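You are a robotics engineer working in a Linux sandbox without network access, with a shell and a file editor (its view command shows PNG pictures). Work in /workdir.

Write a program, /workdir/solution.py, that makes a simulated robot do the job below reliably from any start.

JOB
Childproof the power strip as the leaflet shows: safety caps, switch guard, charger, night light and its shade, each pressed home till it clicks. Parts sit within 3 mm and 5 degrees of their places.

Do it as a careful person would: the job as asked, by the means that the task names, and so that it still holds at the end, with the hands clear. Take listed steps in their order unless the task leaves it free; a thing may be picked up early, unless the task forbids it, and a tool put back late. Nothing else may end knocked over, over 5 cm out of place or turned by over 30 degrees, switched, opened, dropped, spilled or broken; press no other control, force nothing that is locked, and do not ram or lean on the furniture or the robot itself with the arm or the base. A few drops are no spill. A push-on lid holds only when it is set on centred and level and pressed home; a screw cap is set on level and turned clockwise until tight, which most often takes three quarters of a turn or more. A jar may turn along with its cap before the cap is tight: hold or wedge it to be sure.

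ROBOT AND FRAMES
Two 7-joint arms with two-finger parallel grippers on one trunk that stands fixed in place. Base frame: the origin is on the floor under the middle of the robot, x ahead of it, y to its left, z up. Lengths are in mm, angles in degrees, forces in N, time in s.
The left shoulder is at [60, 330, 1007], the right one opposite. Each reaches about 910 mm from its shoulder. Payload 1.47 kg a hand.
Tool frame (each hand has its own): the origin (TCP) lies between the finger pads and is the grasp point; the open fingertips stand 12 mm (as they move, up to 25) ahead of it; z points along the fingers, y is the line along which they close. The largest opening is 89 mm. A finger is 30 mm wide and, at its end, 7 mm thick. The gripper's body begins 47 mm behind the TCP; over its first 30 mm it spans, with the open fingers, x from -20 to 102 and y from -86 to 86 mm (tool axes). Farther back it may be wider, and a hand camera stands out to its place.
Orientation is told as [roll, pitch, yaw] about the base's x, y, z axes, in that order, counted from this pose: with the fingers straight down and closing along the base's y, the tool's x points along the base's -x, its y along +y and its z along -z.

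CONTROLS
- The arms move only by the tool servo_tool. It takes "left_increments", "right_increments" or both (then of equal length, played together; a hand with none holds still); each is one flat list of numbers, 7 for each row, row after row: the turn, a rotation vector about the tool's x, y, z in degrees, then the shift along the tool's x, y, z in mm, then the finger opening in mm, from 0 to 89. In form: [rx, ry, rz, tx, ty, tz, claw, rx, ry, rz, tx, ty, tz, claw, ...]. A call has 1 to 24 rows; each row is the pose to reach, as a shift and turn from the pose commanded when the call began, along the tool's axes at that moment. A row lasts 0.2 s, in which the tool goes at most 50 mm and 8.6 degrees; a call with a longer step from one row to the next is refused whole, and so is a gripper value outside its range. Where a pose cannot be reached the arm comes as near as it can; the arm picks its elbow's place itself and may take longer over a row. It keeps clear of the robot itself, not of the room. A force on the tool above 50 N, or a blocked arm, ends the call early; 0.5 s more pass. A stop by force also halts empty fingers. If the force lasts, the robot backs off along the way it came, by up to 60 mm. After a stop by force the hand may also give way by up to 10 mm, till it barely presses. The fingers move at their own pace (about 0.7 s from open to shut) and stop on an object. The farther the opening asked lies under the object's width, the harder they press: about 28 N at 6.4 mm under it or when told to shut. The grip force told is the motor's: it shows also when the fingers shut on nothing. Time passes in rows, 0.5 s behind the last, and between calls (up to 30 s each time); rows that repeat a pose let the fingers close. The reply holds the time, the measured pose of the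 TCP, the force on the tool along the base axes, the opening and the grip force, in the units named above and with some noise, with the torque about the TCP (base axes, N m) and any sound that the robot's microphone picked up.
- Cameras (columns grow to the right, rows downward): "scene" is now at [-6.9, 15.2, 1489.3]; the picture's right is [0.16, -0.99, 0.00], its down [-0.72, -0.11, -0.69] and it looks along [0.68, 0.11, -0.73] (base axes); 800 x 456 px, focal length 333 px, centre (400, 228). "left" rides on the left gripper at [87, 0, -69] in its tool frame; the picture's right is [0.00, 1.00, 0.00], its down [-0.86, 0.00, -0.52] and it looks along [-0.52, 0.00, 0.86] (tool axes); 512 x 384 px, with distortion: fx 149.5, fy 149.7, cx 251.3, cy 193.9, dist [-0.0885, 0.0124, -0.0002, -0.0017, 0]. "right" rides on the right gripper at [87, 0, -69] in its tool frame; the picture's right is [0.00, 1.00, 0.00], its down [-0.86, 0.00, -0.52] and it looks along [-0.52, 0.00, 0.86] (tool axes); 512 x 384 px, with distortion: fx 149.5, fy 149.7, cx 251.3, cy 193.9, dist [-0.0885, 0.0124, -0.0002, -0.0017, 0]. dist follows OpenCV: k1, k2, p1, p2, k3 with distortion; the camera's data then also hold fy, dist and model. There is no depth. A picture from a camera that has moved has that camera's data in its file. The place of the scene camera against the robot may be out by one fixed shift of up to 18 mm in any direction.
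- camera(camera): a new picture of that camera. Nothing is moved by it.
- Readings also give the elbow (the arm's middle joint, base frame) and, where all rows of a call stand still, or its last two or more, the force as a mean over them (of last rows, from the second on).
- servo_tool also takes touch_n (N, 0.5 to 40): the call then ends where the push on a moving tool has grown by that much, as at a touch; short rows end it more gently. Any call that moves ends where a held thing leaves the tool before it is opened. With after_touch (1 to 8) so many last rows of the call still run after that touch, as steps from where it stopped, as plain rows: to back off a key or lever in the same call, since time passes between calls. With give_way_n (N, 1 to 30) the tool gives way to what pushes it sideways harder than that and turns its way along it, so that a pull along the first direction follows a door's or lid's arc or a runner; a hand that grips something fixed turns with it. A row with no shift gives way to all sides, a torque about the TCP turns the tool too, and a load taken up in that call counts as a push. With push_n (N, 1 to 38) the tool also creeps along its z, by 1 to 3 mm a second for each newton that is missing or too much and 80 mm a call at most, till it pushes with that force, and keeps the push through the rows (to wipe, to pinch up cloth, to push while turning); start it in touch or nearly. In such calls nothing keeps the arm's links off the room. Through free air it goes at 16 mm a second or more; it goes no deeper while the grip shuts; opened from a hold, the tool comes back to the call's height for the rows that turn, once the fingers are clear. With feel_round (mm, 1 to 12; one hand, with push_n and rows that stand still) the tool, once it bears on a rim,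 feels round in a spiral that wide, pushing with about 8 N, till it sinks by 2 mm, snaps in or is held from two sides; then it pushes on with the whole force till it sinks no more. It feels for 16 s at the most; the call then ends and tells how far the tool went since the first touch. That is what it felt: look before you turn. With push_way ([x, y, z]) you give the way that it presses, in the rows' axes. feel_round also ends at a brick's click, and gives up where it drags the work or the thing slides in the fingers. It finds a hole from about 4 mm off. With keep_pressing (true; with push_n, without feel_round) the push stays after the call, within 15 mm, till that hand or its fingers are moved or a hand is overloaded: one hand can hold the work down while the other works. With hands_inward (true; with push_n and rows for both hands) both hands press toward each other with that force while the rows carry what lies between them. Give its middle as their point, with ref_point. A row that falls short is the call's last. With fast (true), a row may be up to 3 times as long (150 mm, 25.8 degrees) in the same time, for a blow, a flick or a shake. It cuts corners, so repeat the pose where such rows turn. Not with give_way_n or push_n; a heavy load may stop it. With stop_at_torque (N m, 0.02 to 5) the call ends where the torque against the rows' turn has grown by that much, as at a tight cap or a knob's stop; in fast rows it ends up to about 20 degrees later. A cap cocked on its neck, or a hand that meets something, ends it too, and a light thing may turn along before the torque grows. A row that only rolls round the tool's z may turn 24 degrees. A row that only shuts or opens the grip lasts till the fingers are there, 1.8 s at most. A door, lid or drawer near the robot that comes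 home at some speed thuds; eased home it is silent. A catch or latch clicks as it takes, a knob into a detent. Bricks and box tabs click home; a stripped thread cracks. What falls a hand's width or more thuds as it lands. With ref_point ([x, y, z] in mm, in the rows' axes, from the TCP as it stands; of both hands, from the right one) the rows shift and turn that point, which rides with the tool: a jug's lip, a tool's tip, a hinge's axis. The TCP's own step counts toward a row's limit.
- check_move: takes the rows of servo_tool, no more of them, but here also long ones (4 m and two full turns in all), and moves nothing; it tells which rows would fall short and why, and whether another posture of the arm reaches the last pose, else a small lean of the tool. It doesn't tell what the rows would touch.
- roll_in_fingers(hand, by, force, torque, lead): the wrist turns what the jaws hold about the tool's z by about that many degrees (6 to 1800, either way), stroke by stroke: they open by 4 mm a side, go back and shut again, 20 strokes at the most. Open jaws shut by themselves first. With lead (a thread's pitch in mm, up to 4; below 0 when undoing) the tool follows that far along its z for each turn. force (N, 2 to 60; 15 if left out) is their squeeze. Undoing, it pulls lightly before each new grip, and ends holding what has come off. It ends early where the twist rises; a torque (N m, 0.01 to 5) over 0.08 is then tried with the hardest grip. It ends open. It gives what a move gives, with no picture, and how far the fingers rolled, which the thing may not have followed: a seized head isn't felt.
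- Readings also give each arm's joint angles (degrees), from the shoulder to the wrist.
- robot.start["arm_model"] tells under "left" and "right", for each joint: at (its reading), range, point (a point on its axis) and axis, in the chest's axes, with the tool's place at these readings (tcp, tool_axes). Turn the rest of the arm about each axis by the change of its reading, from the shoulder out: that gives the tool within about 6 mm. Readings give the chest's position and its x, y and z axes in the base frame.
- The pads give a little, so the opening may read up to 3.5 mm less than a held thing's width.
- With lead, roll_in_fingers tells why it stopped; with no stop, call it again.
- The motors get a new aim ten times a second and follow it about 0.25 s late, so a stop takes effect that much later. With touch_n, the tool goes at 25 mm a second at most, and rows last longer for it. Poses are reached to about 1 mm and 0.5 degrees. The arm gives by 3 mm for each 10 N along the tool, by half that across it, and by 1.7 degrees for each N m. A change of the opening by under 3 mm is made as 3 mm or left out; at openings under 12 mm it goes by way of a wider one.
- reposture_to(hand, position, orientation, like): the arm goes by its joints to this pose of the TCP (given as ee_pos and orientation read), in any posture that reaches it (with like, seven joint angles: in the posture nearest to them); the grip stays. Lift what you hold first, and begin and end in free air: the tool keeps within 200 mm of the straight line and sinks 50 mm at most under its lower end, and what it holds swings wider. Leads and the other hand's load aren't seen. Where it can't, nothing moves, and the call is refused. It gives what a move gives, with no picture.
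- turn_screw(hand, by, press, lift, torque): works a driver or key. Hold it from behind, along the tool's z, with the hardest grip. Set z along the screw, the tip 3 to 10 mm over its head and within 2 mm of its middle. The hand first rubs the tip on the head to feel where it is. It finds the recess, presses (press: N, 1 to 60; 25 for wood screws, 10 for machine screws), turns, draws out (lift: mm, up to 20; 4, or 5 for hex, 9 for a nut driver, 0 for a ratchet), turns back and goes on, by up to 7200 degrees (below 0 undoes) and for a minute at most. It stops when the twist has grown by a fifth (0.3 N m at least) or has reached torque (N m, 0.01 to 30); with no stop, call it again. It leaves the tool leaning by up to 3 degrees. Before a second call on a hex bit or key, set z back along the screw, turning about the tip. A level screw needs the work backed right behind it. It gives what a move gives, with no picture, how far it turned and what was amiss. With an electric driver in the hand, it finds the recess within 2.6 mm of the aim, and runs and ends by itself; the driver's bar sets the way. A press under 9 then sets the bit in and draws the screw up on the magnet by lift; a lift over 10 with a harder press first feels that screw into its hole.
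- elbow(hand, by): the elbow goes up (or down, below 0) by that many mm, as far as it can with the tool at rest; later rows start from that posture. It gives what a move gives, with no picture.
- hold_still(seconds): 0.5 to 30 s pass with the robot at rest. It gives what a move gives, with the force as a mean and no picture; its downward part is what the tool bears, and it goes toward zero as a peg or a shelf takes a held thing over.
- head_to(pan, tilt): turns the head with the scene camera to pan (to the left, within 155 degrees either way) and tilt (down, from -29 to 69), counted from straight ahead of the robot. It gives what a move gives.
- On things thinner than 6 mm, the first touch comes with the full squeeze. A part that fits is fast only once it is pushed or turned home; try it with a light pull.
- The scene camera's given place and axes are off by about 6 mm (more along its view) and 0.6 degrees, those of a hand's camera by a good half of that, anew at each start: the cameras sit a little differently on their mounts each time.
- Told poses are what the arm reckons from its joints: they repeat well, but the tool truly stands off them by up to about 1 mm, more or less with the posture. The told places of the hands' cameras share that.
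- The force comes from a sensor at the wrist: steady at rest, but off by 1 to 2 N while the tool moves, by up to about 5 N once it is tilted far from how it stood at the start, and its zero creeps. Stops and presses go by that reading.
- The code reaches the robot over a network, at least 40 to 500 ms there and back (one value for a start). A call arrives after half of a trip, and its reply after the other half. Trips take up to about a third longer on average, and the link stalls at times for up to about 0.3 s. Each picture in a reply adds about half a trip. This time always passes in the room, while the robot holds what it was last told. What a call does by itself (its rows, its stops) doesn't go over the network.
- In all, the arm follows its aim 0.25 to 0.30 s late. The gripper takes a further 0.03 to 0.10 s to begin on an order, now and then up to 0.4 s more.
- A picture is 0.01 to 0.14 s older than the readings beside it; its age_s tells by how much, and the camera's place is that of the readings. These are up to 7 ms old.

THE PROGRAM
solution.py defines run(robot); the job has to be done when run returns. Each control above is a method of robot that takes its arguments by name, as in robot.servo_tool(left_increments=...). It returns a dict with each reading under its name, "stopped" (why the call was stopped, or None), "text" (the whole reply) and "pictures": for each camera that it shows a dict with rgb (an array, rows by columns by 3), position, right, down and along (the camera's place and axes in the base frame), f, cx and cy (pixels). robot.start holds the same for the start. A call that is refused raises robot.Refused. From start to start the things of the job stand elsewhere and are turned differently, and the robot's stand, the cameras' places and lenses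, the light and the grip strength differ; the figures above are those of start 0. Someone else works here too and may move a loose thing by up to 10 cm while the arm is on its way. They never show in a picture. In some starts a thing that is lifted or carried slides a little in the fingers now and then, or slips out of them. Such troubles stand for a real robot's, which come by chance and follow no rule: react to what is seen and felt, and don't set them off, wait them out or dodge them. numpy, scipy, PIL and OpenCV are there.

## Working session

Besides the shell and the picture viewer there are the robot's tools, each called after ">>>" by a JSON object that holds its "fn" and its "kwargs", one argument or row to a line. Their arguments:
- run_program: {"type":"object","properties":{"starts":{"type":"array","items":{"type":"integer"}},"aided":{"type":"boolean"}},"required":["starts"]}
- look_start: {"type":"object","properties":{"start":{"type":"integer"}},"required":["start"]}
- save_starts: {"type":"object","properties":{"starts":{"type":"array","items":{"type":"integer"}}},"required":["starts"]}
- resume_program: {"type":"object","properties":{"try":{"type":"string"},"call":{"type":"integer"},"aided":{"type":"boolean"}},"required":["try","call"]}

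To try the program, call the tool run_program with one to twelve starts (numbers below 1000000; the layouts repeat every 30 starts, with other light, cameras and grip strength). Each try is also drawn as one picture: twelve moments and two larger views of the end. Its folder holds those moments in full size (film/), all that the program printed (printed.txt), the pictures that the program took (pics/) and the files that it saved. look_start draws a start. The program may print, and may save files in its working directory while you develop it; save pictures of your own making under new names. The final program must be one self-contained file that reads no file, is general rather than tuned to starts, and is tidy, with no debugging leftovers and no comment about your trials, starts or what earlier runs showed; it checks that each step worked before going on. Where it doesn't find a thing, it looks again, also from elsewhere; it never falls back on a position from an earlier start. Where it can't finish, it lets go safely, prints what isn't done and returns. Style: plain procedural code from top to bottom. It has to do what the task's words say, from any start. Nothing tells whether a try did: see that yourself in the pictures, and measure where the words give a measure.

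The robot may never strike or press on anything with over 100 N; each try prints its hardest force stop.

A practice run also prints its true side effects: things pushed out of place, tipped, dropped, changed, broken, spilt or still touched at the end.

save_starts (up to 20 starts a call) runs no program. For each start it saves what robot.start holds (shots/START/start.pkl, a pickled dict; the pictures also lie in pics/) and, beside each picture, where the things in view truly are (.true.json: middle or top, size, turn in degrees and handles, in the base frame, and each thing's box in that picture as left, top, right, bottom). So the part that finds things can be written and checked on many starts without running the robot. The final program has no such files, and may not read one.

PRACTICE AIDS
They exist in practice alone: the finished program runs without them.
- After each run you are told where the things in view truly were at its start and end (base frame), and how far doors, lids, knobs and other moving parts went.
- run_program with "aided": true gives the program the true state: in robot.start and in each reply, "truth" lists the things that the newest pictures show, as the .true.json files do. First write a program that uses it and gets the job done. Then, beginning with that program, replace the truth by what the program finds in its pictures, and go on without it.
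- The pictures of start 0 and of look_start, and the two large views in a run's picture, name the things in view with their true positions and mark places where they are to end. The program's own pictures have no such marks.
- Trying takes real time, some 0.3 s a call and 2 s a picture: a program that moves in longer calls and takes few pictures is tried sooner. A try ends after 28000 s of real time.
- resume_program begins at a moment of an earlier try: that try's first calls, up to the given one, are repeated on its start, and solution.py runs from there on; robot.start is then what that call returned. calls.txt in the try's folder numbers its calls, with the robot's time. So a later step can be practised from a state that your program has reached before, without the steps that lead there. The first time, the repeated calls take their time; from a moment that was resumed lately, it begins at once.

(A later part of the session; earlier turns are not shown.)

```bash
cd /workdir/dev && wc -l src/*.py && cat src/00_head.py src/10_shapes.py src/20_vision.py
```

```text
   56 src/00_head.py
  105 src/10_shapes.py
  264 src/20_vision.py
  129 src/30_survey.py
  168 src/35_parts.py
  255 src/40_motion.py
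  199 src/50_plan.py
  182 src/55_look.py
  134 src/60_actions.py
   75 src/70_run.py
 1567 total
"""Childproof the power strip: caps, switch guard, charger, night light, shade.

The hand cameras survey the table and are calibrated on the strip's outlets.
Each part is located by fitting its shape to pictures, stood upright in a
board's hole if it lies awkwardly, and then pressed home till it clicks.
Lengths are in mm and angles in degrees; poses are 4 x 4 matrices.
"""
import functools
import itertools

import cv2
import numpy as np
from scipy.spatial import ConvexHull
from scipy.spatial.transform import Rotation

HANDS = ("left", "right")
W = {}  # what is known of the robot and the table during a run


# ---------------------------------------------------------------- geometry

def turn(x=0.0, y=0.0, z=0.0):
    T = np.eye(4)
    T[:3, :3] = cv2.Rodrigues(np.radians(np.array([x, y, z], float)))[0]
    return T


def shift(x=0.0, y=0.0, z=0.0):
    T = np.eye(4)
    T[:3, 3] = x, y, z
    return T


def nudge(v):
    return shift(*v[:3]) @ turn(*v[3:6])


def carry(T, points):
    return np.asarray(points, float) @ T[:3, :3].T + T[:3, 3]


def rotvec(T):
    return Rotation.from_matrix(T[:3, :3]).as_rotvec(degrees=True)


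def tilt(T):
    return np.degrees(np.arccos(np.clip(T[2, 2], -1, 1)))


def ramp(value, zero, one):
    return np.clip((value - zero) / (one - zero), 0, 1)


inv, norm = np.linalg.inv, np.linalg.norm
DOWN = turn(y=180)  # the tool's pose at orientation [0, 0, 0]


# ------------------------------------------------------------------ shapes
# A shape is a list of convex patches: (material, points, normal). Only flat
# marks have a normal. A part's origin is the middle of its body's underside;
# z points away from the pins and y away from the earth pin.

def outline(w, d, r, z, x=0.0, y=0.0):
    a = np.radians(np.arange(4)[:, None] * 90 + np.linspace(0, 90, 5)).ravel()
    corners = np.repeat([[1, 1], [-1, 1], [-1, -1], [1, -1]], 5, 0) * [w / 2 - r, d / 2 - r]
    return np.c_[corners + r * np.c_[np.cos(a), np.sin(a)] + [x, y], np.full(20, float(z))]


def solid(material, w, d, r, z0, z1, edge=0.0, x=0.0, y=0.0):
    rings = [(z0, 0), (z1, 0)]
    if edge:
        rings = [(z0, edge), (z0 + 0.3 * edge, 0.3 * edge), (z0 + edge, 0),
                 (z1 - edge, 0), (z1 - 0.3 * edge, 0.3 * edge), (z1, edge)]
    points = [outline(w - 2 * i, d - 2 * i, max(r - i, 0), z, x, y) for z, i in rings]
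    return material, np.unique(np.vstack(points).round(3), axis=0), None


def mark(material, points, normal=(0, 0, 1)):
    return material, np.array(points, float), np.array(normal, float)


def pins(material):
    return [solid(material, 1.5, 6.3, 0, -16, 0, x=x, y=4) for x in (-6.35, 6.35)] + [
        solid(material, 4.8, 4.8, 2.4, -19.5, 0, y=-8)]


TIPPED = [(90, 0), (-90, 0), (0, 90), (0, -90)]
DOME = [(21.2, 0), (21.2, 14), (20.3, 19.5), (17.9, 24.8), (13.4, 29.2), (7, 32), (0.5, 33)]

# size: the body that is gripped. rests: turns about x and y in which the part
# can lie on a flat top. symmetry: the turn about z that leaves it unchanged.
PARTS = {
    "cap": dict(
        colour="white", size=(34, 36, 11), pins=19.5, symmetry=360,
        shape=[solid("white", 34, 36, 7, 0, 11, 2),
               mark("arrow", [(-6.5, -4, 11), (6.5, -4, 11), (0, 8, 11)])] + pins("white"),
        rests=[(-15, 0), (-55, 0), (67, 0), (0, 57), (0, -57), (180, 0)]),
    "guard": dict(
        colour="orange", size=(30, 38, 18), pins=0, symmetry=180,
        shape=[solid("orange", 30, 38, 2.5, 0, 18, 2.3), mark("hollow", outline(23, 31, 0, 0), (0, 0, -1))],
        rests=[(0, 0), (180, 0)] + TIPPED),
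    "charger": dict(
        colour="black", size=(38, 40, 42), pins=19.5, symmetry=360,
        shape=[solid("dark", 38, 40, 4, 0, 42, 3), mark("print", outline(14, 7, 0, 42, y=-11.5)),
               mark("port", outline(12, 3.5, 0, 42, y=10.5)), mark("port", outline(12, 3.5, 0, 42, y=-0.5))] + pins("pin"),
        rests=TIPPED + [(180, 0)]),
    "light": dict(
        colour="lamp", size=(42, 44, 24), pins=19.5, symmetry=360,
        shape=[solid("teal", 42, 44, 4.7, 0, 24, 4),
               mark("dot", carry(shift(0, -22, 12) @ turn(x=90), outline(5, 5, 2.5, 0)), (0, -1, 0)),
               solid("white", 30, 30, 15, 24, 32), solid("pin", 9, 9, 4.5, 32, 39)] + pins("pin"),
        rests=TIPPED + [(-46, 0), (58, 0), (0, 48), (0, -48), (135, 0), (-135, 0), (0, 135), (0, -135), (-15, 0)]),
    "shade": dict(
        colour="yellow", size=(42, 42, 18), pins=0, symmetry=1,
        shape=[("yellow", np.vstack([outline(2 * r, 2 * r, r, z) for r, z in DOME]), None),
               mark("hollow", outline(31, 31, 15.5, 0), (0, 0, -1))],
        rests=[(0, 0), (90, 0), (135, 0), (180, 0)]),
}

# The strip's, boards' and bin's origins are the middle of their tops; the
# leaflet's is the middle of its lower edge.
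STRIP_HEIGHT, BOARD_HEIGHT, BIN_HEIGHT = 46.4, 26, 75
OUTLETS = [(x, y) for y in (-34, 34) for x in (-30, 26, 82)]
SWITCH = (-85, 0)
HOLES = [(-75, 45), (-30, -45), (45, 45)]
STRIP = [solid("grey", 236, 140, 14, -STRIP_HEIGHT, 0)] + [
    mark("plate", outline(42, 42, 7, 0, x, y)) for x, y in OUTLETS] + [
    solid("grey", 22, 30, 0, 0, 10, x=SWITCH[0])]
BOARD = [solid("wood", 260, 200, 12, -BOARD_HEIGHT, 0), mark("board", outline(260, 200, 12, 0))] + [
    mark("hole", outline(26.5, 26.5, 13.25, 0, x, y)) for x, y in HOLES]
BIN = [solid("neutral", 210, 230, 30, -BIN_HEIGHT, 0)]
BIN_ROOM = [solid("neutral", 216, 236, 10, -BIN_HEIGHT, 6)]
LEAFLET = [solid("neutral", 190 - x, 430, 0, 0, min(12 + 1.9 * x, 265), x=93 + x / 2) for x in range(0, 141, 4)]
CAMERA = np.array([87.0, 0, -69])


def tip_reach(opening):
    """How far the fingertips stand ahead of the TCP."""
    return np.interp(opening, [0, 20, 30, 40, 50, 60, 70, 80, 89], [24.6, 25.3, 24.9, 24, 22.9, 21, 18.7, 15.5, 12.4])


def gripper_boxes(opening):
    """The gripper as boxes in the tool frame: (x range, y range, z range)."""
    tip, y = tip_reach(opening), opening / 2
    knuckle = np.interp(opening, [0, 55, 89], [54, 76, 87])
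    boxes = [((-22, 22), (-53, 53), (-80, -47)), ((-37, 37), (-53, 53), (-190, -80)),
             ((70, 103), (-14, 14), (-100, -58))]
    for side in (-1, 1):
        for half, inner, outer, back, front in ((15, y, y + 7, 20, 0), (15, y, y + 11, 40, 20),
                                                (15, y, y + 22, 54, 40), (12, y + 4, knuckle, 95, 54)):
            boxes.append(((-half, half), sorted((side * inner, side * outer)), (tip - back, tip - front)))
    return boxes


def middle(kind, T):
    return carry(T, (0, 0, PARTS[kind]["shape"][0][1][:, 2].max() / 2))


def lowest(kind, T):
    return min(carry(T, points)[:, 2].min() for _, points, _ in PARTS[kind]["shape"])


# ---------------------------------------------------------------- pictures

def make_view(name, picture, tool=None, opening=0.0):
    told = np.eye(4)
    told[:3] = np.array([picture[k] for k in ("right", "down", "along", "position")]).T
    told[:3, :3] = Rotation.from_matrix(told[:3, :3]).as_matrix()
    view = dict(name=name, told=told, tool=tool, rgb=picture["rgb"].astype(np.float32),
                focal=np.array([picture["f"], picture.get("fy", picture["f"])]),
                centre=np.array([picture["cx"], picture["cy"]]), dist=picture.get("dist", np.zeros(5)))
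    view["clear"] = np.ones(view["rgb"].shape[:2], np.uint8)
    if tool is not None:
        for box in gripper_boxes(opening):
            corners = carry(tool, list(itertools.product(*[np.linspace(a, b, 4) for a, b in box])))
            if box[0][0] < 0 and box[2][0] > -100:
                cv2.fillConvexPoly(view["clear"], cv2.convexHull(project(view, corners).astype(np.int32)), 0)
        view["clear"][300:] = 0
        view["clear"] = cv2.erode(view["clear"], np.ones((5, 5)))
    return view


def eye(view):
    return view["told"] @ W["mount"][view["name"]]


def project(view, points, camera=None):
    camera = eye(view) if camera is None else camera
    local = (points - camera[:3, 3]) @ camera[:3, :3]
    depth = np.maximum(local[..., 2], 0.2 * np.abs(local[..., :2]).max(-1) + 1e-3)
    x, y = local[..., 0] / depth, local[..., 1] / depth
    k1, k2, p1, p2, _ = view["dist"]
    r2 = x * x + y * y
    gain = 1 + k1 * r2 + k2 * r2 * r2
    bent = np.stack([x * gain + 2 * p1 * x * y + p2 * (r2 + 2 * x * x),
                     y * gain + 2 * p2 * x * y + p1 * (r2 + 2 * y * y)], -1)
    return bent * view["focal"] + view["centre"]


def sample(image, pixels, mode=cv2.INTER_LINEAR):
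    grid = np.ascontiguousarray(pixels if pixels.ndim == 3 else pixels[None], np.float32)
    values = cv2.remap(image, grid, None, mode)
    return values if pixels.ndim == 3 else values[0]


def table_points(step, z):
    """A grid over the work area; rows run along y and columns along x."""
    x, y = np.meshgrid(np.arange(AREA[0][0], AREA[0][1], step), np.arange(AREA[1][0], AREA[1][1], step))
    return np.stack([x, y, np.full(x.shape, float(z))], -1)


AREA = ((360, 1100), (-760, 760))


def wood_colour(view):
    pixels = project(view, table_points(10, W["table"])[16:-16, 10:54])
    rgb = sample(view["rgb"], pixels)[sample(view["clear"], pixels, cv2.INTER_NEAREST) > 0]
    r, g, b = rgb.T
    rgb = rgb[(r > 1.05 * g) & (g > 1.15 * b) & (g > 50)]
    return np.median(rgb, 0) if len(rgb) > 20 else np.array([140.0, 115, 70])


def colours(view):
    """For each material, how likely each pixel is to show it (0 to 1)."""
    if "maps" not in view:
        smooth = cv2.GaussianBlur(view["rgb"], (0, 0), 0.7) / W["white"][view["name"]].astype(np.float32)
        r, g, b = np.log(smooth + 5).transpose(2, 0, 1)
        red, blue, light = r - g, b - g, g - np.float32(np.log(wood_colour(view)[1]))
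        around = cv2.medianBlur((np.clip(g[::2, ::2], 0, 6) * 40).astype(np.uint8), 15) / np.float32(40)
        dip = cv2.resize(around, g.shape[::-1]) - g
        warm = red - np.interp(blue, [-1.2, -0.8, -0.5, -0.3, -0.1], [0.3, 0.27, 0.22, 0.165, 0.09])
        neutral = ramp((r - b) / np.interp(light, [-0.6, 0.1], [0.5, 0.19]), 1.35, 0.65) * ramp(red, -0.3, -0.15)
        black = ramp(light, -0.85, -1.25)
        maps = dict(
            white=neutral * ramp(light, -0.9, -0.5), neutral=neutral, black=black * ramp(r - b, 1.8, 1.3),
            teal=ramp(red, -0.1, -0.4), arrow=ramp(red, -0.02, -0.14), port=ramp(b - r, 0.05, 0.25),
            orange=ramp(warm, 0.08, 0.18) * ramp(red, 0.9, 0.75) * ramp(blue, -0.1, -0.25) * (1 - black),
            yellow=ramp(warm, -0.04, -0.09) * ramp(blue, -0.2, -0.35) * ramp(red, -0.02, 0.04) * ramp(light, -0.8, -0.4),
            plate=ramp(g - cv2.GaussianBlur(g, (0, 0), 10), -0.1, 0.1),
            print=cv2.dilate(ramp(cv2.morphologyEx(g, cv2.MORPH_TOPHAT, np.ones((7, 7))), 0.3, 0.7), np.ones((3, 3))),
            dot=cv2.dilate(ramp(cv2.morphologyEx(g, cv2.MORPH_BLACKHAT, np.ones((9, 9))), 0.1, 0.3), np.ones((3, 3))),
            hole=ramp(light, -0.4, -0.9), hollow=ramp(dip, 0.1, 0.4))
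        maps["black"] = np.maximum(maps["black"], neutral * ramp(light, -0.2, -0.5))
        maps["dark"] = np.maximum(0.75 * black, maps["black"])
        maps["print"] *= 1 - cv2.dilate(maps["port"], np.ones((5, 5)))
        maps["lamp"] = np.maximum(maps["teal"], maps["white"] * cv2.dilate(maps["teal"], np.ones((25, 25))))
        maps["metal"] = np.maximum.reduce([neutral, maps["black"], maps["teal"], maps["orange"], maps["yellow"]])
        maps["wood"] = 1 - maps["metal"]
        sharp = [abs(m - cv2.medianBlur((m.clip(0, 6) * 40).astype(np.uint8), 15) / np.float32(40)) for m in (g, r - b)]
        maps["pin"] = np.maximum(maps["metal"], ramp(np.maximum(*sharp), 0.08, 0.25))
        maps["pale"] = ramp(r - b - light, 1.0, 0.2) * maps["wood"]
        maps["spot"] = np.maximum(maps["metal"], maps["hole"])
        view["maps"] = {k: m.astype(np.float32) for k, m in maps.items()}
    return view["maps"]


def evidence(views, material, points):
    """The views' evidence for a material at a grid of points, from -1 to 1."""
    total, weight = 0, 1e-4
    for view in views:
        pixels = project(view, points)
        seen = sample(view["clear"], pixels, cv2.INTER_NEAREST) * (200 / norm(points - eye(view)[:3, 3], axis=2)) ** 3
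        if "level" in view:
            seen *= sample(view["level"], pixels / 2, cv2.INTER_NEAREST) <= np.maximum(points[..., 2], W["table"])
        total = total + seen * (2 * sample(colours(view)[material], pixels) - 1)
        weight = weight + seen
    return (total / weight).astype(np.float32)


def plan_view(views, material, z, step):
    return evidence(views, material, table_points(step, z))


# ----------------------------------------------------------- shape fitting

def paint(view, things, corner, size):
    """Which patch shows at each pixel of a window. Things are (shape, pose), far ones first."""
    camera = eye(view)
    ids, drawn = np.zeros(size[::-1], np.uint8), [None]
    for number, (shape, T) in enumerate(things):
        spot = (camera[:3, 3] - T[:3, 3]) @ T[:3, :3]
        order, gap = [], 0
        for index, (_, points, normal) in enumerate(shape):
            if normal is None:
                gap = max(points[:, 2].min() - spot[2], spot[2] - points[:, 2].max())
            if normal is None or normal @ (spot - points[0]) > 0.15 * norm(spot - points[0]):
                order.append((-gap, index))
        for _, index in sorted(order):
            material, points, normal = shape[index]
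            pixels = project(view, carry(T, points), camera)
            hull = cv2.convexHull(pixels.astype(np.float32), returnPoints=False)[:, 0]
            inset = pixels[hull] - 0.5 * np.sign(pixels[hull] - pixels[hull].mean(0)) - corner
            cv2.fillConvexPoly(ids, (inset * 16).round().astype(np.int32), len(drawn), shift=4)
            drawn.append((number, material, points[hull], pixels[hull], index))
    return ids, drawn


def window(view, shape, T, margin):
    pixels = project(view, carry(T, np.vstack([points for _, points, _ in shape])))
    limit = np.array(view["clear"].shape[::-1])
    low = np.clip(pixels.min(0) - margin, 0, limit - 2).astype(int)
    high = np.clip(pixels.max(0) + margin, low + 2, limit).astype(int)
    return low, high - low


def find_edges(view, shape, T, reach, in_front=()):
    """Points on the shape's visible outlines, their normals and the pixels where the picture has them."""
    corner, size = window(view, shape, T, 6)
    ids, drawn = paint(view, [(shape, T), *in_front], corner, size)
    maps, steps = colours(view), np.arange(-reach - 2.5, reach + 2.6, 0.5)
    materials = np.array([""] + [d[1] if d[0] == 0 else "other" for d in drawn[1:]])
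    found, expected = [(np.zeros((0, 3)), np.zeros((0, 2)), np.zeros((0, 2)))], 0
    for number, material, corners, hull, _ in drawn[1:]:
        if number or material in ("wood", "grey", "pin", "print", "port", "dot", "hollow"):
            continue
        sides = np.roll(hull, -1, 0) - hull
        length = np.r_[0, np.cumsum(norm(sides, axis=1))]
        if not 12 < length[-1] < 3000:
            continue
        along = np.arange(0.5, length[-1], max(2, length[-1] / 70))
        k = np.searchsorted(length, along) - 1
        ways = (np.roll(corners, -1, 0) - corners)[k]
        points = corners[k] + ways * ((along - length[k]) / (length[k + 1] - length[k]))[:, None]
        pixels = project(view, carry(T, points))
        way = project(view, carry(T, points + 0.01 * ways)) - pixels
        normals = np.c_[way[:, 1], -way[:, 0]] / (norm(way, axis=1)[:, None] + 1e-9)
        inner, outer = (materials[sample(ids, pixels + s * normals - corner, cv2.INTER_NEAREST)] for s in (-1.5, 2))
        usable = (inner == material) & (outer != material) & (outer != "other")
        usable &= sample(view["clear"], pixels + 2 * normals, cv2.INTER_NEAREST) > 0
        if not usable.any():
            continue
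        points, pixels, normals = points[usable], pixels[usable], normals[usable]
        lines = pixels[:, None] + steps[:, None] * normals[:, None]
        profile = cv2.blur(sample(view["rgb"], lines, cv2.INTER_CUBIC), (2, 1))
        linear = np.abs(profile) ** 2.2 / (2.2 * profile.mean((1, 2), keepdims=True).clip(1) ** 1.2)
        slope = norm(linear[:, 7:-4] - linear[:, 4:-7], axis=2)
        fits = np.exp(-0.5 * (steps[5:-6] / reach) ** 2) * np.ones_like(slope)
        if material != "board":
            inside = sample(maps[material], lines)
            unsure = (inside[:, 1:-10] > 0.45) & (inside[:, 10:-1] == 0.5)
            fits *= np.maximum(inside[:, 1:-10] - inside[:, 10:-1], 0.2 * unsure) + 0.02
        peaks = (slope[:, 1:-1] >= slope[:, :-2]) & (slope[:, 1:-1] >= slope[:, 2:])
        merit = peaks * np.sqrt(slope[:, 1:-1]) * fits[:, 1:-1]
        row, k = np.arange(len(points)), merit.argmax(1) + 1
        a, b, c = slope[row, k - 1], slope[row, k], slope[row, k + 1]
        offset = steps[5 + k] + 0.25 * (a - c) / np.minimum(a - 2 * b + c, -1e-6)
        good = (merit.max(1) > 0.5) & (b > 9)
        found.append((points[good], normals[good], (pixels + offset[:, None] * normals)[good]))
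        expected += len(points)
    return [np.vstack(column) for column in zip(*found)] + [expected]


def edge_errors(view, edges, T, camera=None):
    points, normals, pixels, _ = edges
    return ((project(view, carry(T, points), camera) - pixels) * normals).sum(1)


def settle(errors, start, give, scale):
    """Robust least squares; each value may leave zero by about its give."""
    values, free = np.array(start, float), np.flatnonzero(give)
    for _ in range(3):
        now = errors(values)
        slopes = np.array([(errors(values + 0.01 * np.eye(len(values))[i]) - now) / 0.01 for i in free]).T
        weights = 1 / (1 + (now / scale) ** 2)
        spring = 1 / np.asarray(give, float)[free] ** 2
        values[free] -= np.linalg.solve(slopes.T * weights @ slopes + np.diag(spring),
                                        slopes.T * weights @ now + spring * values[free])
    return values


def fit(views, shape, T, give, axes=None, reaches=(6, 3, 2), in_front=()):
    """Move a pose onto the pictures' edges. Returns it and the share of its outline that was found.

    give limits the shifts and turns along the given axes (the base's if none are given).
    """
    pivot = np.eye(4) if axes is None else axes.copy()
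    pivot[:3, 3] = carry(T, shape[0][1].mean(0))
    local, values = inv(pivot) @ T, np.zeros(6)
    for reach in reaches:
        edges = [find_edges(view, shape, pivot @ nudge(values) @ local, reach, in_front) for view in views]

        def errors(v):
            return np.concatenate([edge_errors(view, e, pivot @ nudge(v) @ local) for view, e in zip(views, edges)])
        values = settle(errors, values, give, reach / 4)
    return pivot @ nudge(values) @ local, (np.abs(errors(values)) < 1).sum() / max(sum(e[3] for e in edges), 20)


MARK_WEIGHT = dict(arrow=4, dot=8, print=2, hollow=0.5)


def shown(kind, T):
    """A part's shape, without the pins if they are sunk in a hole."""
    sunk = PARTS[kind]["pins"] and tilt(T) < 8 and T[2, 3] < height_at(W["ground"], T[:3, 3]) + 5
    return PARTS[kind]["shape"][:-3] if sunk else PARTS[kind]["shape"]


def likeness(views, kind, T):
    """How well the colours bear out a part's pose.

    Returns a sum over its pixels, the share of its body that agrees (-1 to 1)
    and the evidence of its marks and pins alone in square mm.
    """
    shape, body, marks, keying, area = shown(kind, T), 0.0, 0.0, 0.0, 1e-6
    for view in views:
        (x, y), (w, h) = window(view, shape, T, 3)
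        ids, drawn = paint(view, [(shape, T)], (x, y), (w, h))
        clear = view["clear"][y:y + h, x:x + w] > 0
        votes = {material: image[y:y + h, x:x + w] for material, image in colours(view).items()}
        pixel_area, prongs = (norm(eye(view)[:3, 3] - T[:3, 3]) / view["focal"][0]) ** 2, np.zeros_like(clear)
        for number, (*_, index) in enumerate(drawn[1:], 1):
            (material, points, normal), covered = shape[index], (ids == number) & clear
            if points[:, 2].min() < 0:
                prongs, material = prongs | covered, "pin"
            elif normal is not None:
                own = MARK_WEIGHT.get(material, 1) * (2 * votes[material][covered] - 1).sum()
                marks, keying, material = marks + own, keying + own * pixel_area, "metal"
            body += (2 * votes[material][covered] - 1).sum()
            area += (0.35 + 0.65 * abs(2 * votes[material][covered] - 1)).sum()
        if prongs.any():
            beside = clear & (cv2.dilate(paint(view, [(shape[:1], T)], (x, y), (w, h))[0], np.ones((3, 3))) == 0)
            between = beside & ~prongs & (cv2.dilate(np.uint8(prongs), np.ones((5, 5))) > 0)
            if between.any():
                keying += (votes["pin"][prongs & beside] - votes["pin"][between].mean() - 0.15).sum() * 2 * pixel_area
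    return body + marks, body / area, keying
```

```bash
cd /workdir/dev && cat src/30_survey.py src/35_parts.py
```

```text
# ------------------------------------------------------ the table's layout

def match(layers, z, step, angles, allowed=None):
    """The best place on the level z for a flat pattern.

    Layers are (plan view, patches); patches are (outline, weight), later ones on top.
    """
    half = int(max(np.abs(points[:, :2]).max() for _, patches in layers for points, _ in patches) * 1.42 / step)
    best = (-np.inf, None)
    for angle in angles:
        score = 0
        for plan, patches in layers:
            kernel = np.zeros((2 * half + 1, 2 * half + 1), np.float32)
            for points, weight in patches:
                corners = carry(turn(z=angle), points)[:, :2] / step + half
                cv2.fillConvexPoly(kernel, (corners * 16).astype(np.int32), weight, shift=4)
            score = score + cv2.filter2D(plan, -1, kernel / np.abs(kernel).sum(), borderType=cv2.BORDER_CONSTANT)
        score = np.where(True if allowed is None else allowed, score / len(layers), -1)
        row, column = np.unravel_index(score.argmax(), score.shape)
        if score.max() > best[0]:
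            best = score.max(), shift(AREA[0][0] + column * step, AREA[1][0] + row * step, z) @ turn(z=angle)
    return best


def find_strip(views):
    z = W["table"] + STRIP_HEIGHT
    plates = [(outline(176, 130, 0, 0, x=26), -1)] + [(points, 1) for _, points, _ in STRIP[1:7]]
    body = [(outline(276, 180, 30, 0), 1), (outline(236, 140, 14, 0), -0.5)]
    return match([(plan_view(views, "plate", z, 4), plates), (plan_view(views, "wood", z, 4), body)],
                 z, 4, range(0, 360, 5))


def balance(name, views):
    """Take a camera's white from the outlets' plates."""
    spots = carry(W["strip"], [(x + a, y + b, 0) for x, y in OUTLETS for a in (-14, 14) for b in (-12, 0, 12)])
    tints = []
    for view in views:
        pixels = project(view, spots)
        rgb = sample(view["rgb"], pixels)[sample(view["clear"], pixels, cv2.INTER_NEAREST) > 0]
        tints += list(rgb / (rgb[:, 1:2] + 1e-3))
        view.pop("maps", None)
    W["white"][name] = np.median(tints, 0)


def calibrate(views):
    """Find the strip's pose and how the cameras really sit from the outlets' edges."""
    names = sorted({view["name"] for view in views})
    strip, values = W["strip"], np.zeros(6 + 6 * len(names))
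    give = [20, 20, 0, 0, 0, 10] + [4, 4, 4, 0.5, 0.5, 0.5] * len(names)

    def unpack(v):
        W["strip"] = strip @ nudge(v)
        for index, name in enumerate(names, 1):
            W["mount"][name] = nudge(v[6 * index:])

    def errors(v):
        unpack(v)
        return np.concatenate([edge_errors(view, e, W["strip"]) for view, e in zip(views, edges)])

    edges = []
    for view in views:
        alone = fit([view], STRIP, strip, (8, 8, 8, 0, 0, 4), reaches=(7, 4, 2))[0]
        edges.append(find_edges(view, STRIP, alone, 2))
    for scale in (5, 1, 0.4):
        values = settle(errors, values, give, scale)
    return (np.abs(errors(values)) < 0.7).mean()


def find_boards(views):
    z, boards = W["table"] + BOARD_HEIGHT, []
    rim = [(outline(292, 232, 28, 0), -1), (outline(260, 200, 12, 0), 1), (outline(228, 168, 0, 0), 0)]
    holes = [(outline(240, 180, 0, 0), -0.03)] + [(outline(22, 22, 11, 0, x, y), 1) for x, y in HOLES]
    layers = [(plan_view(views, "pale", z, 4), rim), (plan_view(views, "spot", z, 4), holes)]
    places = table_points(4, z)
    for _ in range(2):
        allowed = np.all([norm(places - T[:3, 3], axis=2) > 165 for T in boards + [W["strip"]]], 0)
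        score, T = match(layers, z, 4, range(0, 360, 3), allowed)
        near = sorted(views, key=lambda view: norm(eye(view)[:3, 3] - T[:3, 3]))[:5]
        if score > 0.3:
            boards.append(fit(near, BOARD, T, (8, 8, 0, 0, 0, 3), reaches=(4, 2, 2))[0])
    return boards


def find_bin(views):
    z = W["table"] + BIN_HEIGHT
    inside = [(outline(260, 280, 50, 0), -1), (outline(210, 230, 30, 0), 0.5)]
    rim = [(outline(210, 230, 30, 0), 1), (outline(180, 200, 15, 0), 0), (outline(110, 130, 0, 0), -0.7)]
    score, T = match([(plan_view(views, "metal", z, 5), inside), (plan_view(views, "neutral", z, 5), rim)],
                     z, 5, range(0, 180, 5))
    near = sorted(views, key=lambda view: norm(eye(view)[:3, 3] - T[:3, 3]))[:4]
    fits = [fit(near, BIN, T @ turn(z=a), (20, 20, 0, 0, 0, 8), reaches=(12, 8, 4, 2)) for a in (0, 90)]
    return dict(bin=(BIN_ROOM, max(fits, key=lambda found: found[1])[0])) if score > 0.3 else {}


def find_leaflet(views):
    foot = [(outline(50, 480, 0, 0), -1), (outline(25, 420, 0, 0, x=12.5), 1)]
    score, T = match([(plan_view(views, "neutral", W["table"] + 2, 5), foot)], W["table"], 5, range(-60, 61, 2))
    return dict(leaflet=(LEAFLET, T)) if score > 0.5 else {}


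def find_top(views):
    """Where there is table, as a map like the relief."""
    wood = np.uint8(plan_view(views, "wood", W["table"], 2) > 0.5)
    _, pieces, sizes, _ = cv2.connectedComponentsWithStats(cv2.morphologyEx(wood, cv2.MORPH_OPEN, np.ones((17, 17))))
    hull = cv2.convexHull(cv2.findNonZero(np.uint8((pieces > 0) & (sizes[pieces, 4] > 5000))))
    return cv2.fillConvexPoly(np.zeros_like(wood), hull, 1)


def cells(points):
    return (points[..., :2] - [AREA[0][0], AREA[1][0]]) / 2


def relief(parts=()):
    """A height map of the table with its furniture and the given parts."""
    heights = np.full(table_points(2, 0).shape[:2], W["table"], np.float32)
    things = [(STRIP, W["strip"])] * (W["strip"] is not None) + [(BOARD, T) for T in W["boards"]]
    things += W["others"].values()
    things += [(PARTS[part["kind"]]["shape"], part["pose"]) for part in parts]
    patches = [carry(T, points) for shape, T in things for _, points, normal in shape if normal is None]
    for points in sorted(patches, key=lambda points: points[:, 2].max()):
        hull = cv2.convexHull((cells(points) * 16).astype(np.int32))
        cv2.fillConvexPoly(heights, hull, float(points[:, 2].max()), shift=4)
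    return heights


def height_at(heights, points):
    column, row = np.moveaxis(cells(np.asarray(points)).round().astype(int), -1, 0)
    return heights[np.clip(row, 0, len(heights) - 1), np.clip(column, 0, heights.shape[1] - 1)]

# ----------------------------------------------------------- finding parts

def patch_of_table(centre, half, step, z):
    x, y = np.meshgrid(*[np.arange(c - half, c + half + 0.1, step) for c in centre[:2]])
    return np.stack([x, y, np.full(x.shape, float(z))], -1)


def backdrop(view):
    """For each pixel, the point of the table or its furniture that would show there."""
    if "backdrop" not in view:
        camera, (fx, fy), (cx, cy) = eye(view), view["focal"], view["centre"]
        pixels = np.dstack(np.meshgrid(np.arange(0.5, 512, 2), np.arange(0.5, 384, 2)))
        flat = cv2.undistortPoints(pixels.reshape(-1, 1, 2), np.array([[fx, 0, cx], [0, fy, cy], [0, 0, 1]]),
                                   np.array(view["dist"], float)).reshape(pixels.shape)
        rays = np.dstack([flat, np.ones(flat.shape[:2])]) @ camera[:3, :3].T
        rays /= np.maximum(-rays[..., 2:], 0.05)
        hits = camera[:3, 3] + rays * (camera[2, 3] - W["table"])
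        for z in W["table"] + np.array([13, BOARD_HEIGHT, 36, STRIP_HEIGHT, 60, BIN_HEIGHT, 110, 150, 190]):
            points = camera[:3, 3] + rays * max(camera[2, 3] - z, 0)
            hits = np.where(height_at(W["ground"], points)[..., None] > z - 0.5, points, hits)
        view["backdrop"] = hits
    return view["backdrop"]


def full_size(mask):
    return cv2.dilate(cv2.resize(np.uint8(mask), (512, 384), interpolation=cv2.INTER_NEAREST), np.ones((3, 3))) > 0


def telling_colours(view):
    """A view's colour maps, in which the furniture and the fitted parts don't count for a loose part."""
    hits, maps = backdrop(view), dict(colours(view))
    rise = height_at(W["ground"], hits) - W["table"]
    x, y, z = np.moveaxis(carry(inv(W["strip"]), hits), -1, 0)
    strip = (abs(x) < 120) & (abs(y) < 72)
    foreign = full_size(~strip & (rise > 1) & (abs(rise - BOARD_HEIGHT) > 0.5) | (height_at(W["top"], hits) == 0))
    for material in ("white", "black", "dark", "pin", "orange", "yellow", "lamp"):
        doubtful = foreign if material in ("orange", "yellow", "lamp") else foreign | full_size(strip)
        maps[material] = np.where(doubtful, np.minimum(maps[material], 0.5), maps[material])
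    fitted = [(shown(part["kind"], part["pose"]), part["pose"]) for part in W["parts"] if part["seat"] is not None]
    plates, taken = (cv2.dilate(paint(view, things, (0, 0), (512, 384))[0], np.ones((5, 5)))
                     for things in ([(STRIP[1:-1], W["strip"])], [(STRIP[-1:], W["strip"])] + fitted))
    top = full_size((abs(x) < 112) & (abs(y) < 64) & (z > -1)) & (taken == 0) & (view["clear"] > 0)
    bare = top & (plates == 0)
    if bare.sum() > 300:
        green = cv2.GaussianBlur(view["rgb"][..., 1], (0, 0), 0.7)
        green /= np.median(green[bare]) + 1
        maps["white"] = np.where(bare, np.minimum(colours(view)["white"], ramp(green, 1.3, 1.8)), maps["white"])
        for number in np.unique(plates[top & ~bare]):
            plate = top & (plates == number)
            maps["white"][plate] *= 1 + ramp(green[plate] / np.percentile(green[plate], 50), 1.12, 1.3)
        for material in ("black", "dark"):
            maps[material] = np.maximum(maps[material], top * ramp(green, 0.8, 0.5))
    return maps


def focus(view, point=None):
    """A view for finding loose parts, without the pixels where something hides the point."""
    hits, clear = backdrop(view), view["clear"]
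    if point is not None:
        level, towards = height_at(W["ground"], point), (eye(view)[:3, 3] - point)[:2]
        in_front = (hits[..., 2] > level + 5) & ((hits - point)[..., :2] @ towards > 10 * norm(towards))
        clear = clear & ~full_size(in_front)
    if "telling" not in view:
        view["telling"] = telling_colours(view)
    return dict(view, maps=view["telling"], clear=clear, level=(hits[..., 2] - 1).astype(np.float32))


def resting(kind, rest, yaw, spot, level):
    """The pose of a part whose middle is over a spot and which lies on a level."""
    T = turn(z=yaw) @ turn(*rest)
    return shift(*(spot[:2] - middle(kind, T)[:2]), level - lowest(kind, T)) @ T


def guesses(views, kind, point):
    """Poses in which a part might rest about a point, each moved onto the part's colour."""
    part, found = PARTS[kind], []
    levels = np.unique(height_at(W["ground"], patch_of_table(point, 12, 12, 0)))
    levels = [z for z in levels if z < W["table"] + 50] or [W["strip"][2, 3]]
    options = [(rest, level) for rest in part["rests"] for level in levels]
    if part["pins"]:
        options += [((0, 0), level - part["pins"]) for level in levels if level > W["table"]]
    for rest, level in options:
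        z = middle(kind, resting(kind, rest, 0, point, level))[2]
        spots = patch_of_table(point, 60, 2, z)
        votes = cv2.GaussianBlur(evidence(views, part["colour"], spots), (0, 0), 5)[15:-15, 15:-15]
        spot = spots[15:-15, 15:-15].reshape(-1, 3)[votes.argmax()]
        found += [resting(kind, rest, yaw, spot, level)
                  for yaw in range(0, part["symmetry"] if rest[0] % 180 == rest[1] == 0 else 360, 15)]
    return found


def apart(kind, A, B):
    """How far two poses of a part are turned from each other, in degrees."""
    if kind == "shade":
        return tilt(inv(A) @ B)
    return min(norm(rotvec(inv(A) @ B @ turn(z=a))) for a in range(0, 360, PARTS[kind]["symmetry"]))


def spun(kind, T, angle, poses):
    """A pose spun about the part's own axis, and eased into a resting pose if one is like it."""
    centre = middle(kind, T)
    T = T @ turn(z=angle)
    rest = min(poses, key=lambda P: apart(kind, P, T) + 4 * abs(middle(kind, P)[2] - centre[2]))
    return shift(*(centre - middle(kind, rest))[:2]) @ rest if apart(kind, rest, T) < 20 else T


def recognise(views, kind, poses):
    """The best of these poses once fitted: (pose, quality up to 1, the lead of its marks over its rivals')."""
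    def refine(T, leaning=False):
        T, share = fit(views, shown(kind, T), T, (8, 8, 8, 12, 12, 10) if leaning else (8, 8, 0.5, 0, 0, 10))
        total, fraction, keying = likeness(views, kind, T)
        return dict(pose=T, share=share, fraction=fraction, leaning=leaning, keying=keying + 200 * share,
                    score=total + 0.2 * abs(total) * (share - 1))

    def ranked(fits):
        return sorted(fits, key=lambda found: -found["score"])

    chosen = []
    for T in sorted(poses, key=lambda T: -likeness(views, kind, T)[0]):
        if len(chosen) < 14 and all(apart(kind, T, other) > 25 or abs(T[2, 3] - other[2, 3]) > 8 for other in chosen):
            chosen.append(T)
    fits = ranked(refine(T) for T in chosen)
    if fits[0]["share"] < 0.8:
        leaning = ranked(refine(found["pose"], True) for found in fits[:5])
        if leaning[0]["share"] > fits[0]["share"] + 0.15:
            fits = ranked(leaning + fits)
    best = fits[0]
    if PARTS[kind]["pins"]:
        fits += [refine(best["pose"] @ turn(z=a) if best["leaning"] else spun(kind, best["pose"], a, poses), best["leaning"])
                 for a in (90, 180, 270)]
    fits = [found for found in fits if found["fraction"] > best["fraction"] - 0.15 and found["share"] > best["share"] - 0.3]
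    keyed = max(fits, key=lambda found: found["keying"])
    alike = [found for found in fits if apart(kind, keyed["pose"], found["pose"]) < 45]
    rivals = [found["keying"] for found in fits if apart(kind, keyed["pose"], found["pose"]) >= 45]
    best = ranked(alike)[0]
    return best["pose"], min(best["share"], best["fraction"]), keyed["keying"] - max(rivals, default=-np.inf)


def nearest(views, point, count):
    """The views nearest to a point that show it."""
    seeing = [view for view in views if sample(view["clear"], project(view, point[None]), cv2.INTER_NEAREST)[0]]
    return sorted(seeing, key=lambda view: norm(eye(view)[:3, 3] - point))[:count]


def find_parts(views, kind, count, allowed=True):
    """The likeliest parts of a kind that these views show and that aren't known yet."""
    points, votes, wide = table_points(4, 0), -1, [focus(view) for view in views]
    ground = height_at(W["ground"], points)
    for rise in (6, 19):
        points[..., 2] = ground + rise
        votes = np.maximum(votes, cv2.GaussianBlur(evidence(wide, PARTS[kind]["colour"], points), (0, 0), 2))
    votes[(ground > W["table"] + 60) | (height_at(W["top"], points) == 0) | ~np.array(allowed)] = -1
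    for part in W["parts"]:
        votes[norm((points - middle(part["kind"], part["pose"]))[..., :2], axis=2) < 28] = -1
    found = []
    while len(found) < count + 2 and votes.max() > 0.05:
        point, vote = points.reshape(-1, 3)[votes.argmax()], votes.max()
        votes[norm((points - point)[..., :2], axis=2) < 32] = -1
        near = [focus(view, point) for view in nearest(views, point, 4)]
        if near:
            T, quality, _ = recognise(near, kind, guesses(near, kind, point))
            found.append(dict(kind=kind, pose=T, quality=quality + vote / 2, seat=None, failed=[], rounds=0))
    parts = []
    for part in sorted(found, key=lambda part: -part["quality"]):
        if part["quality"] > 0.25 and all(norm(part["pose"][:3, 3] - p["pose"][:3, 3]) > 25 for p in parts + W["parts"]):
            parts.append(part)
    return parts[:count]
```

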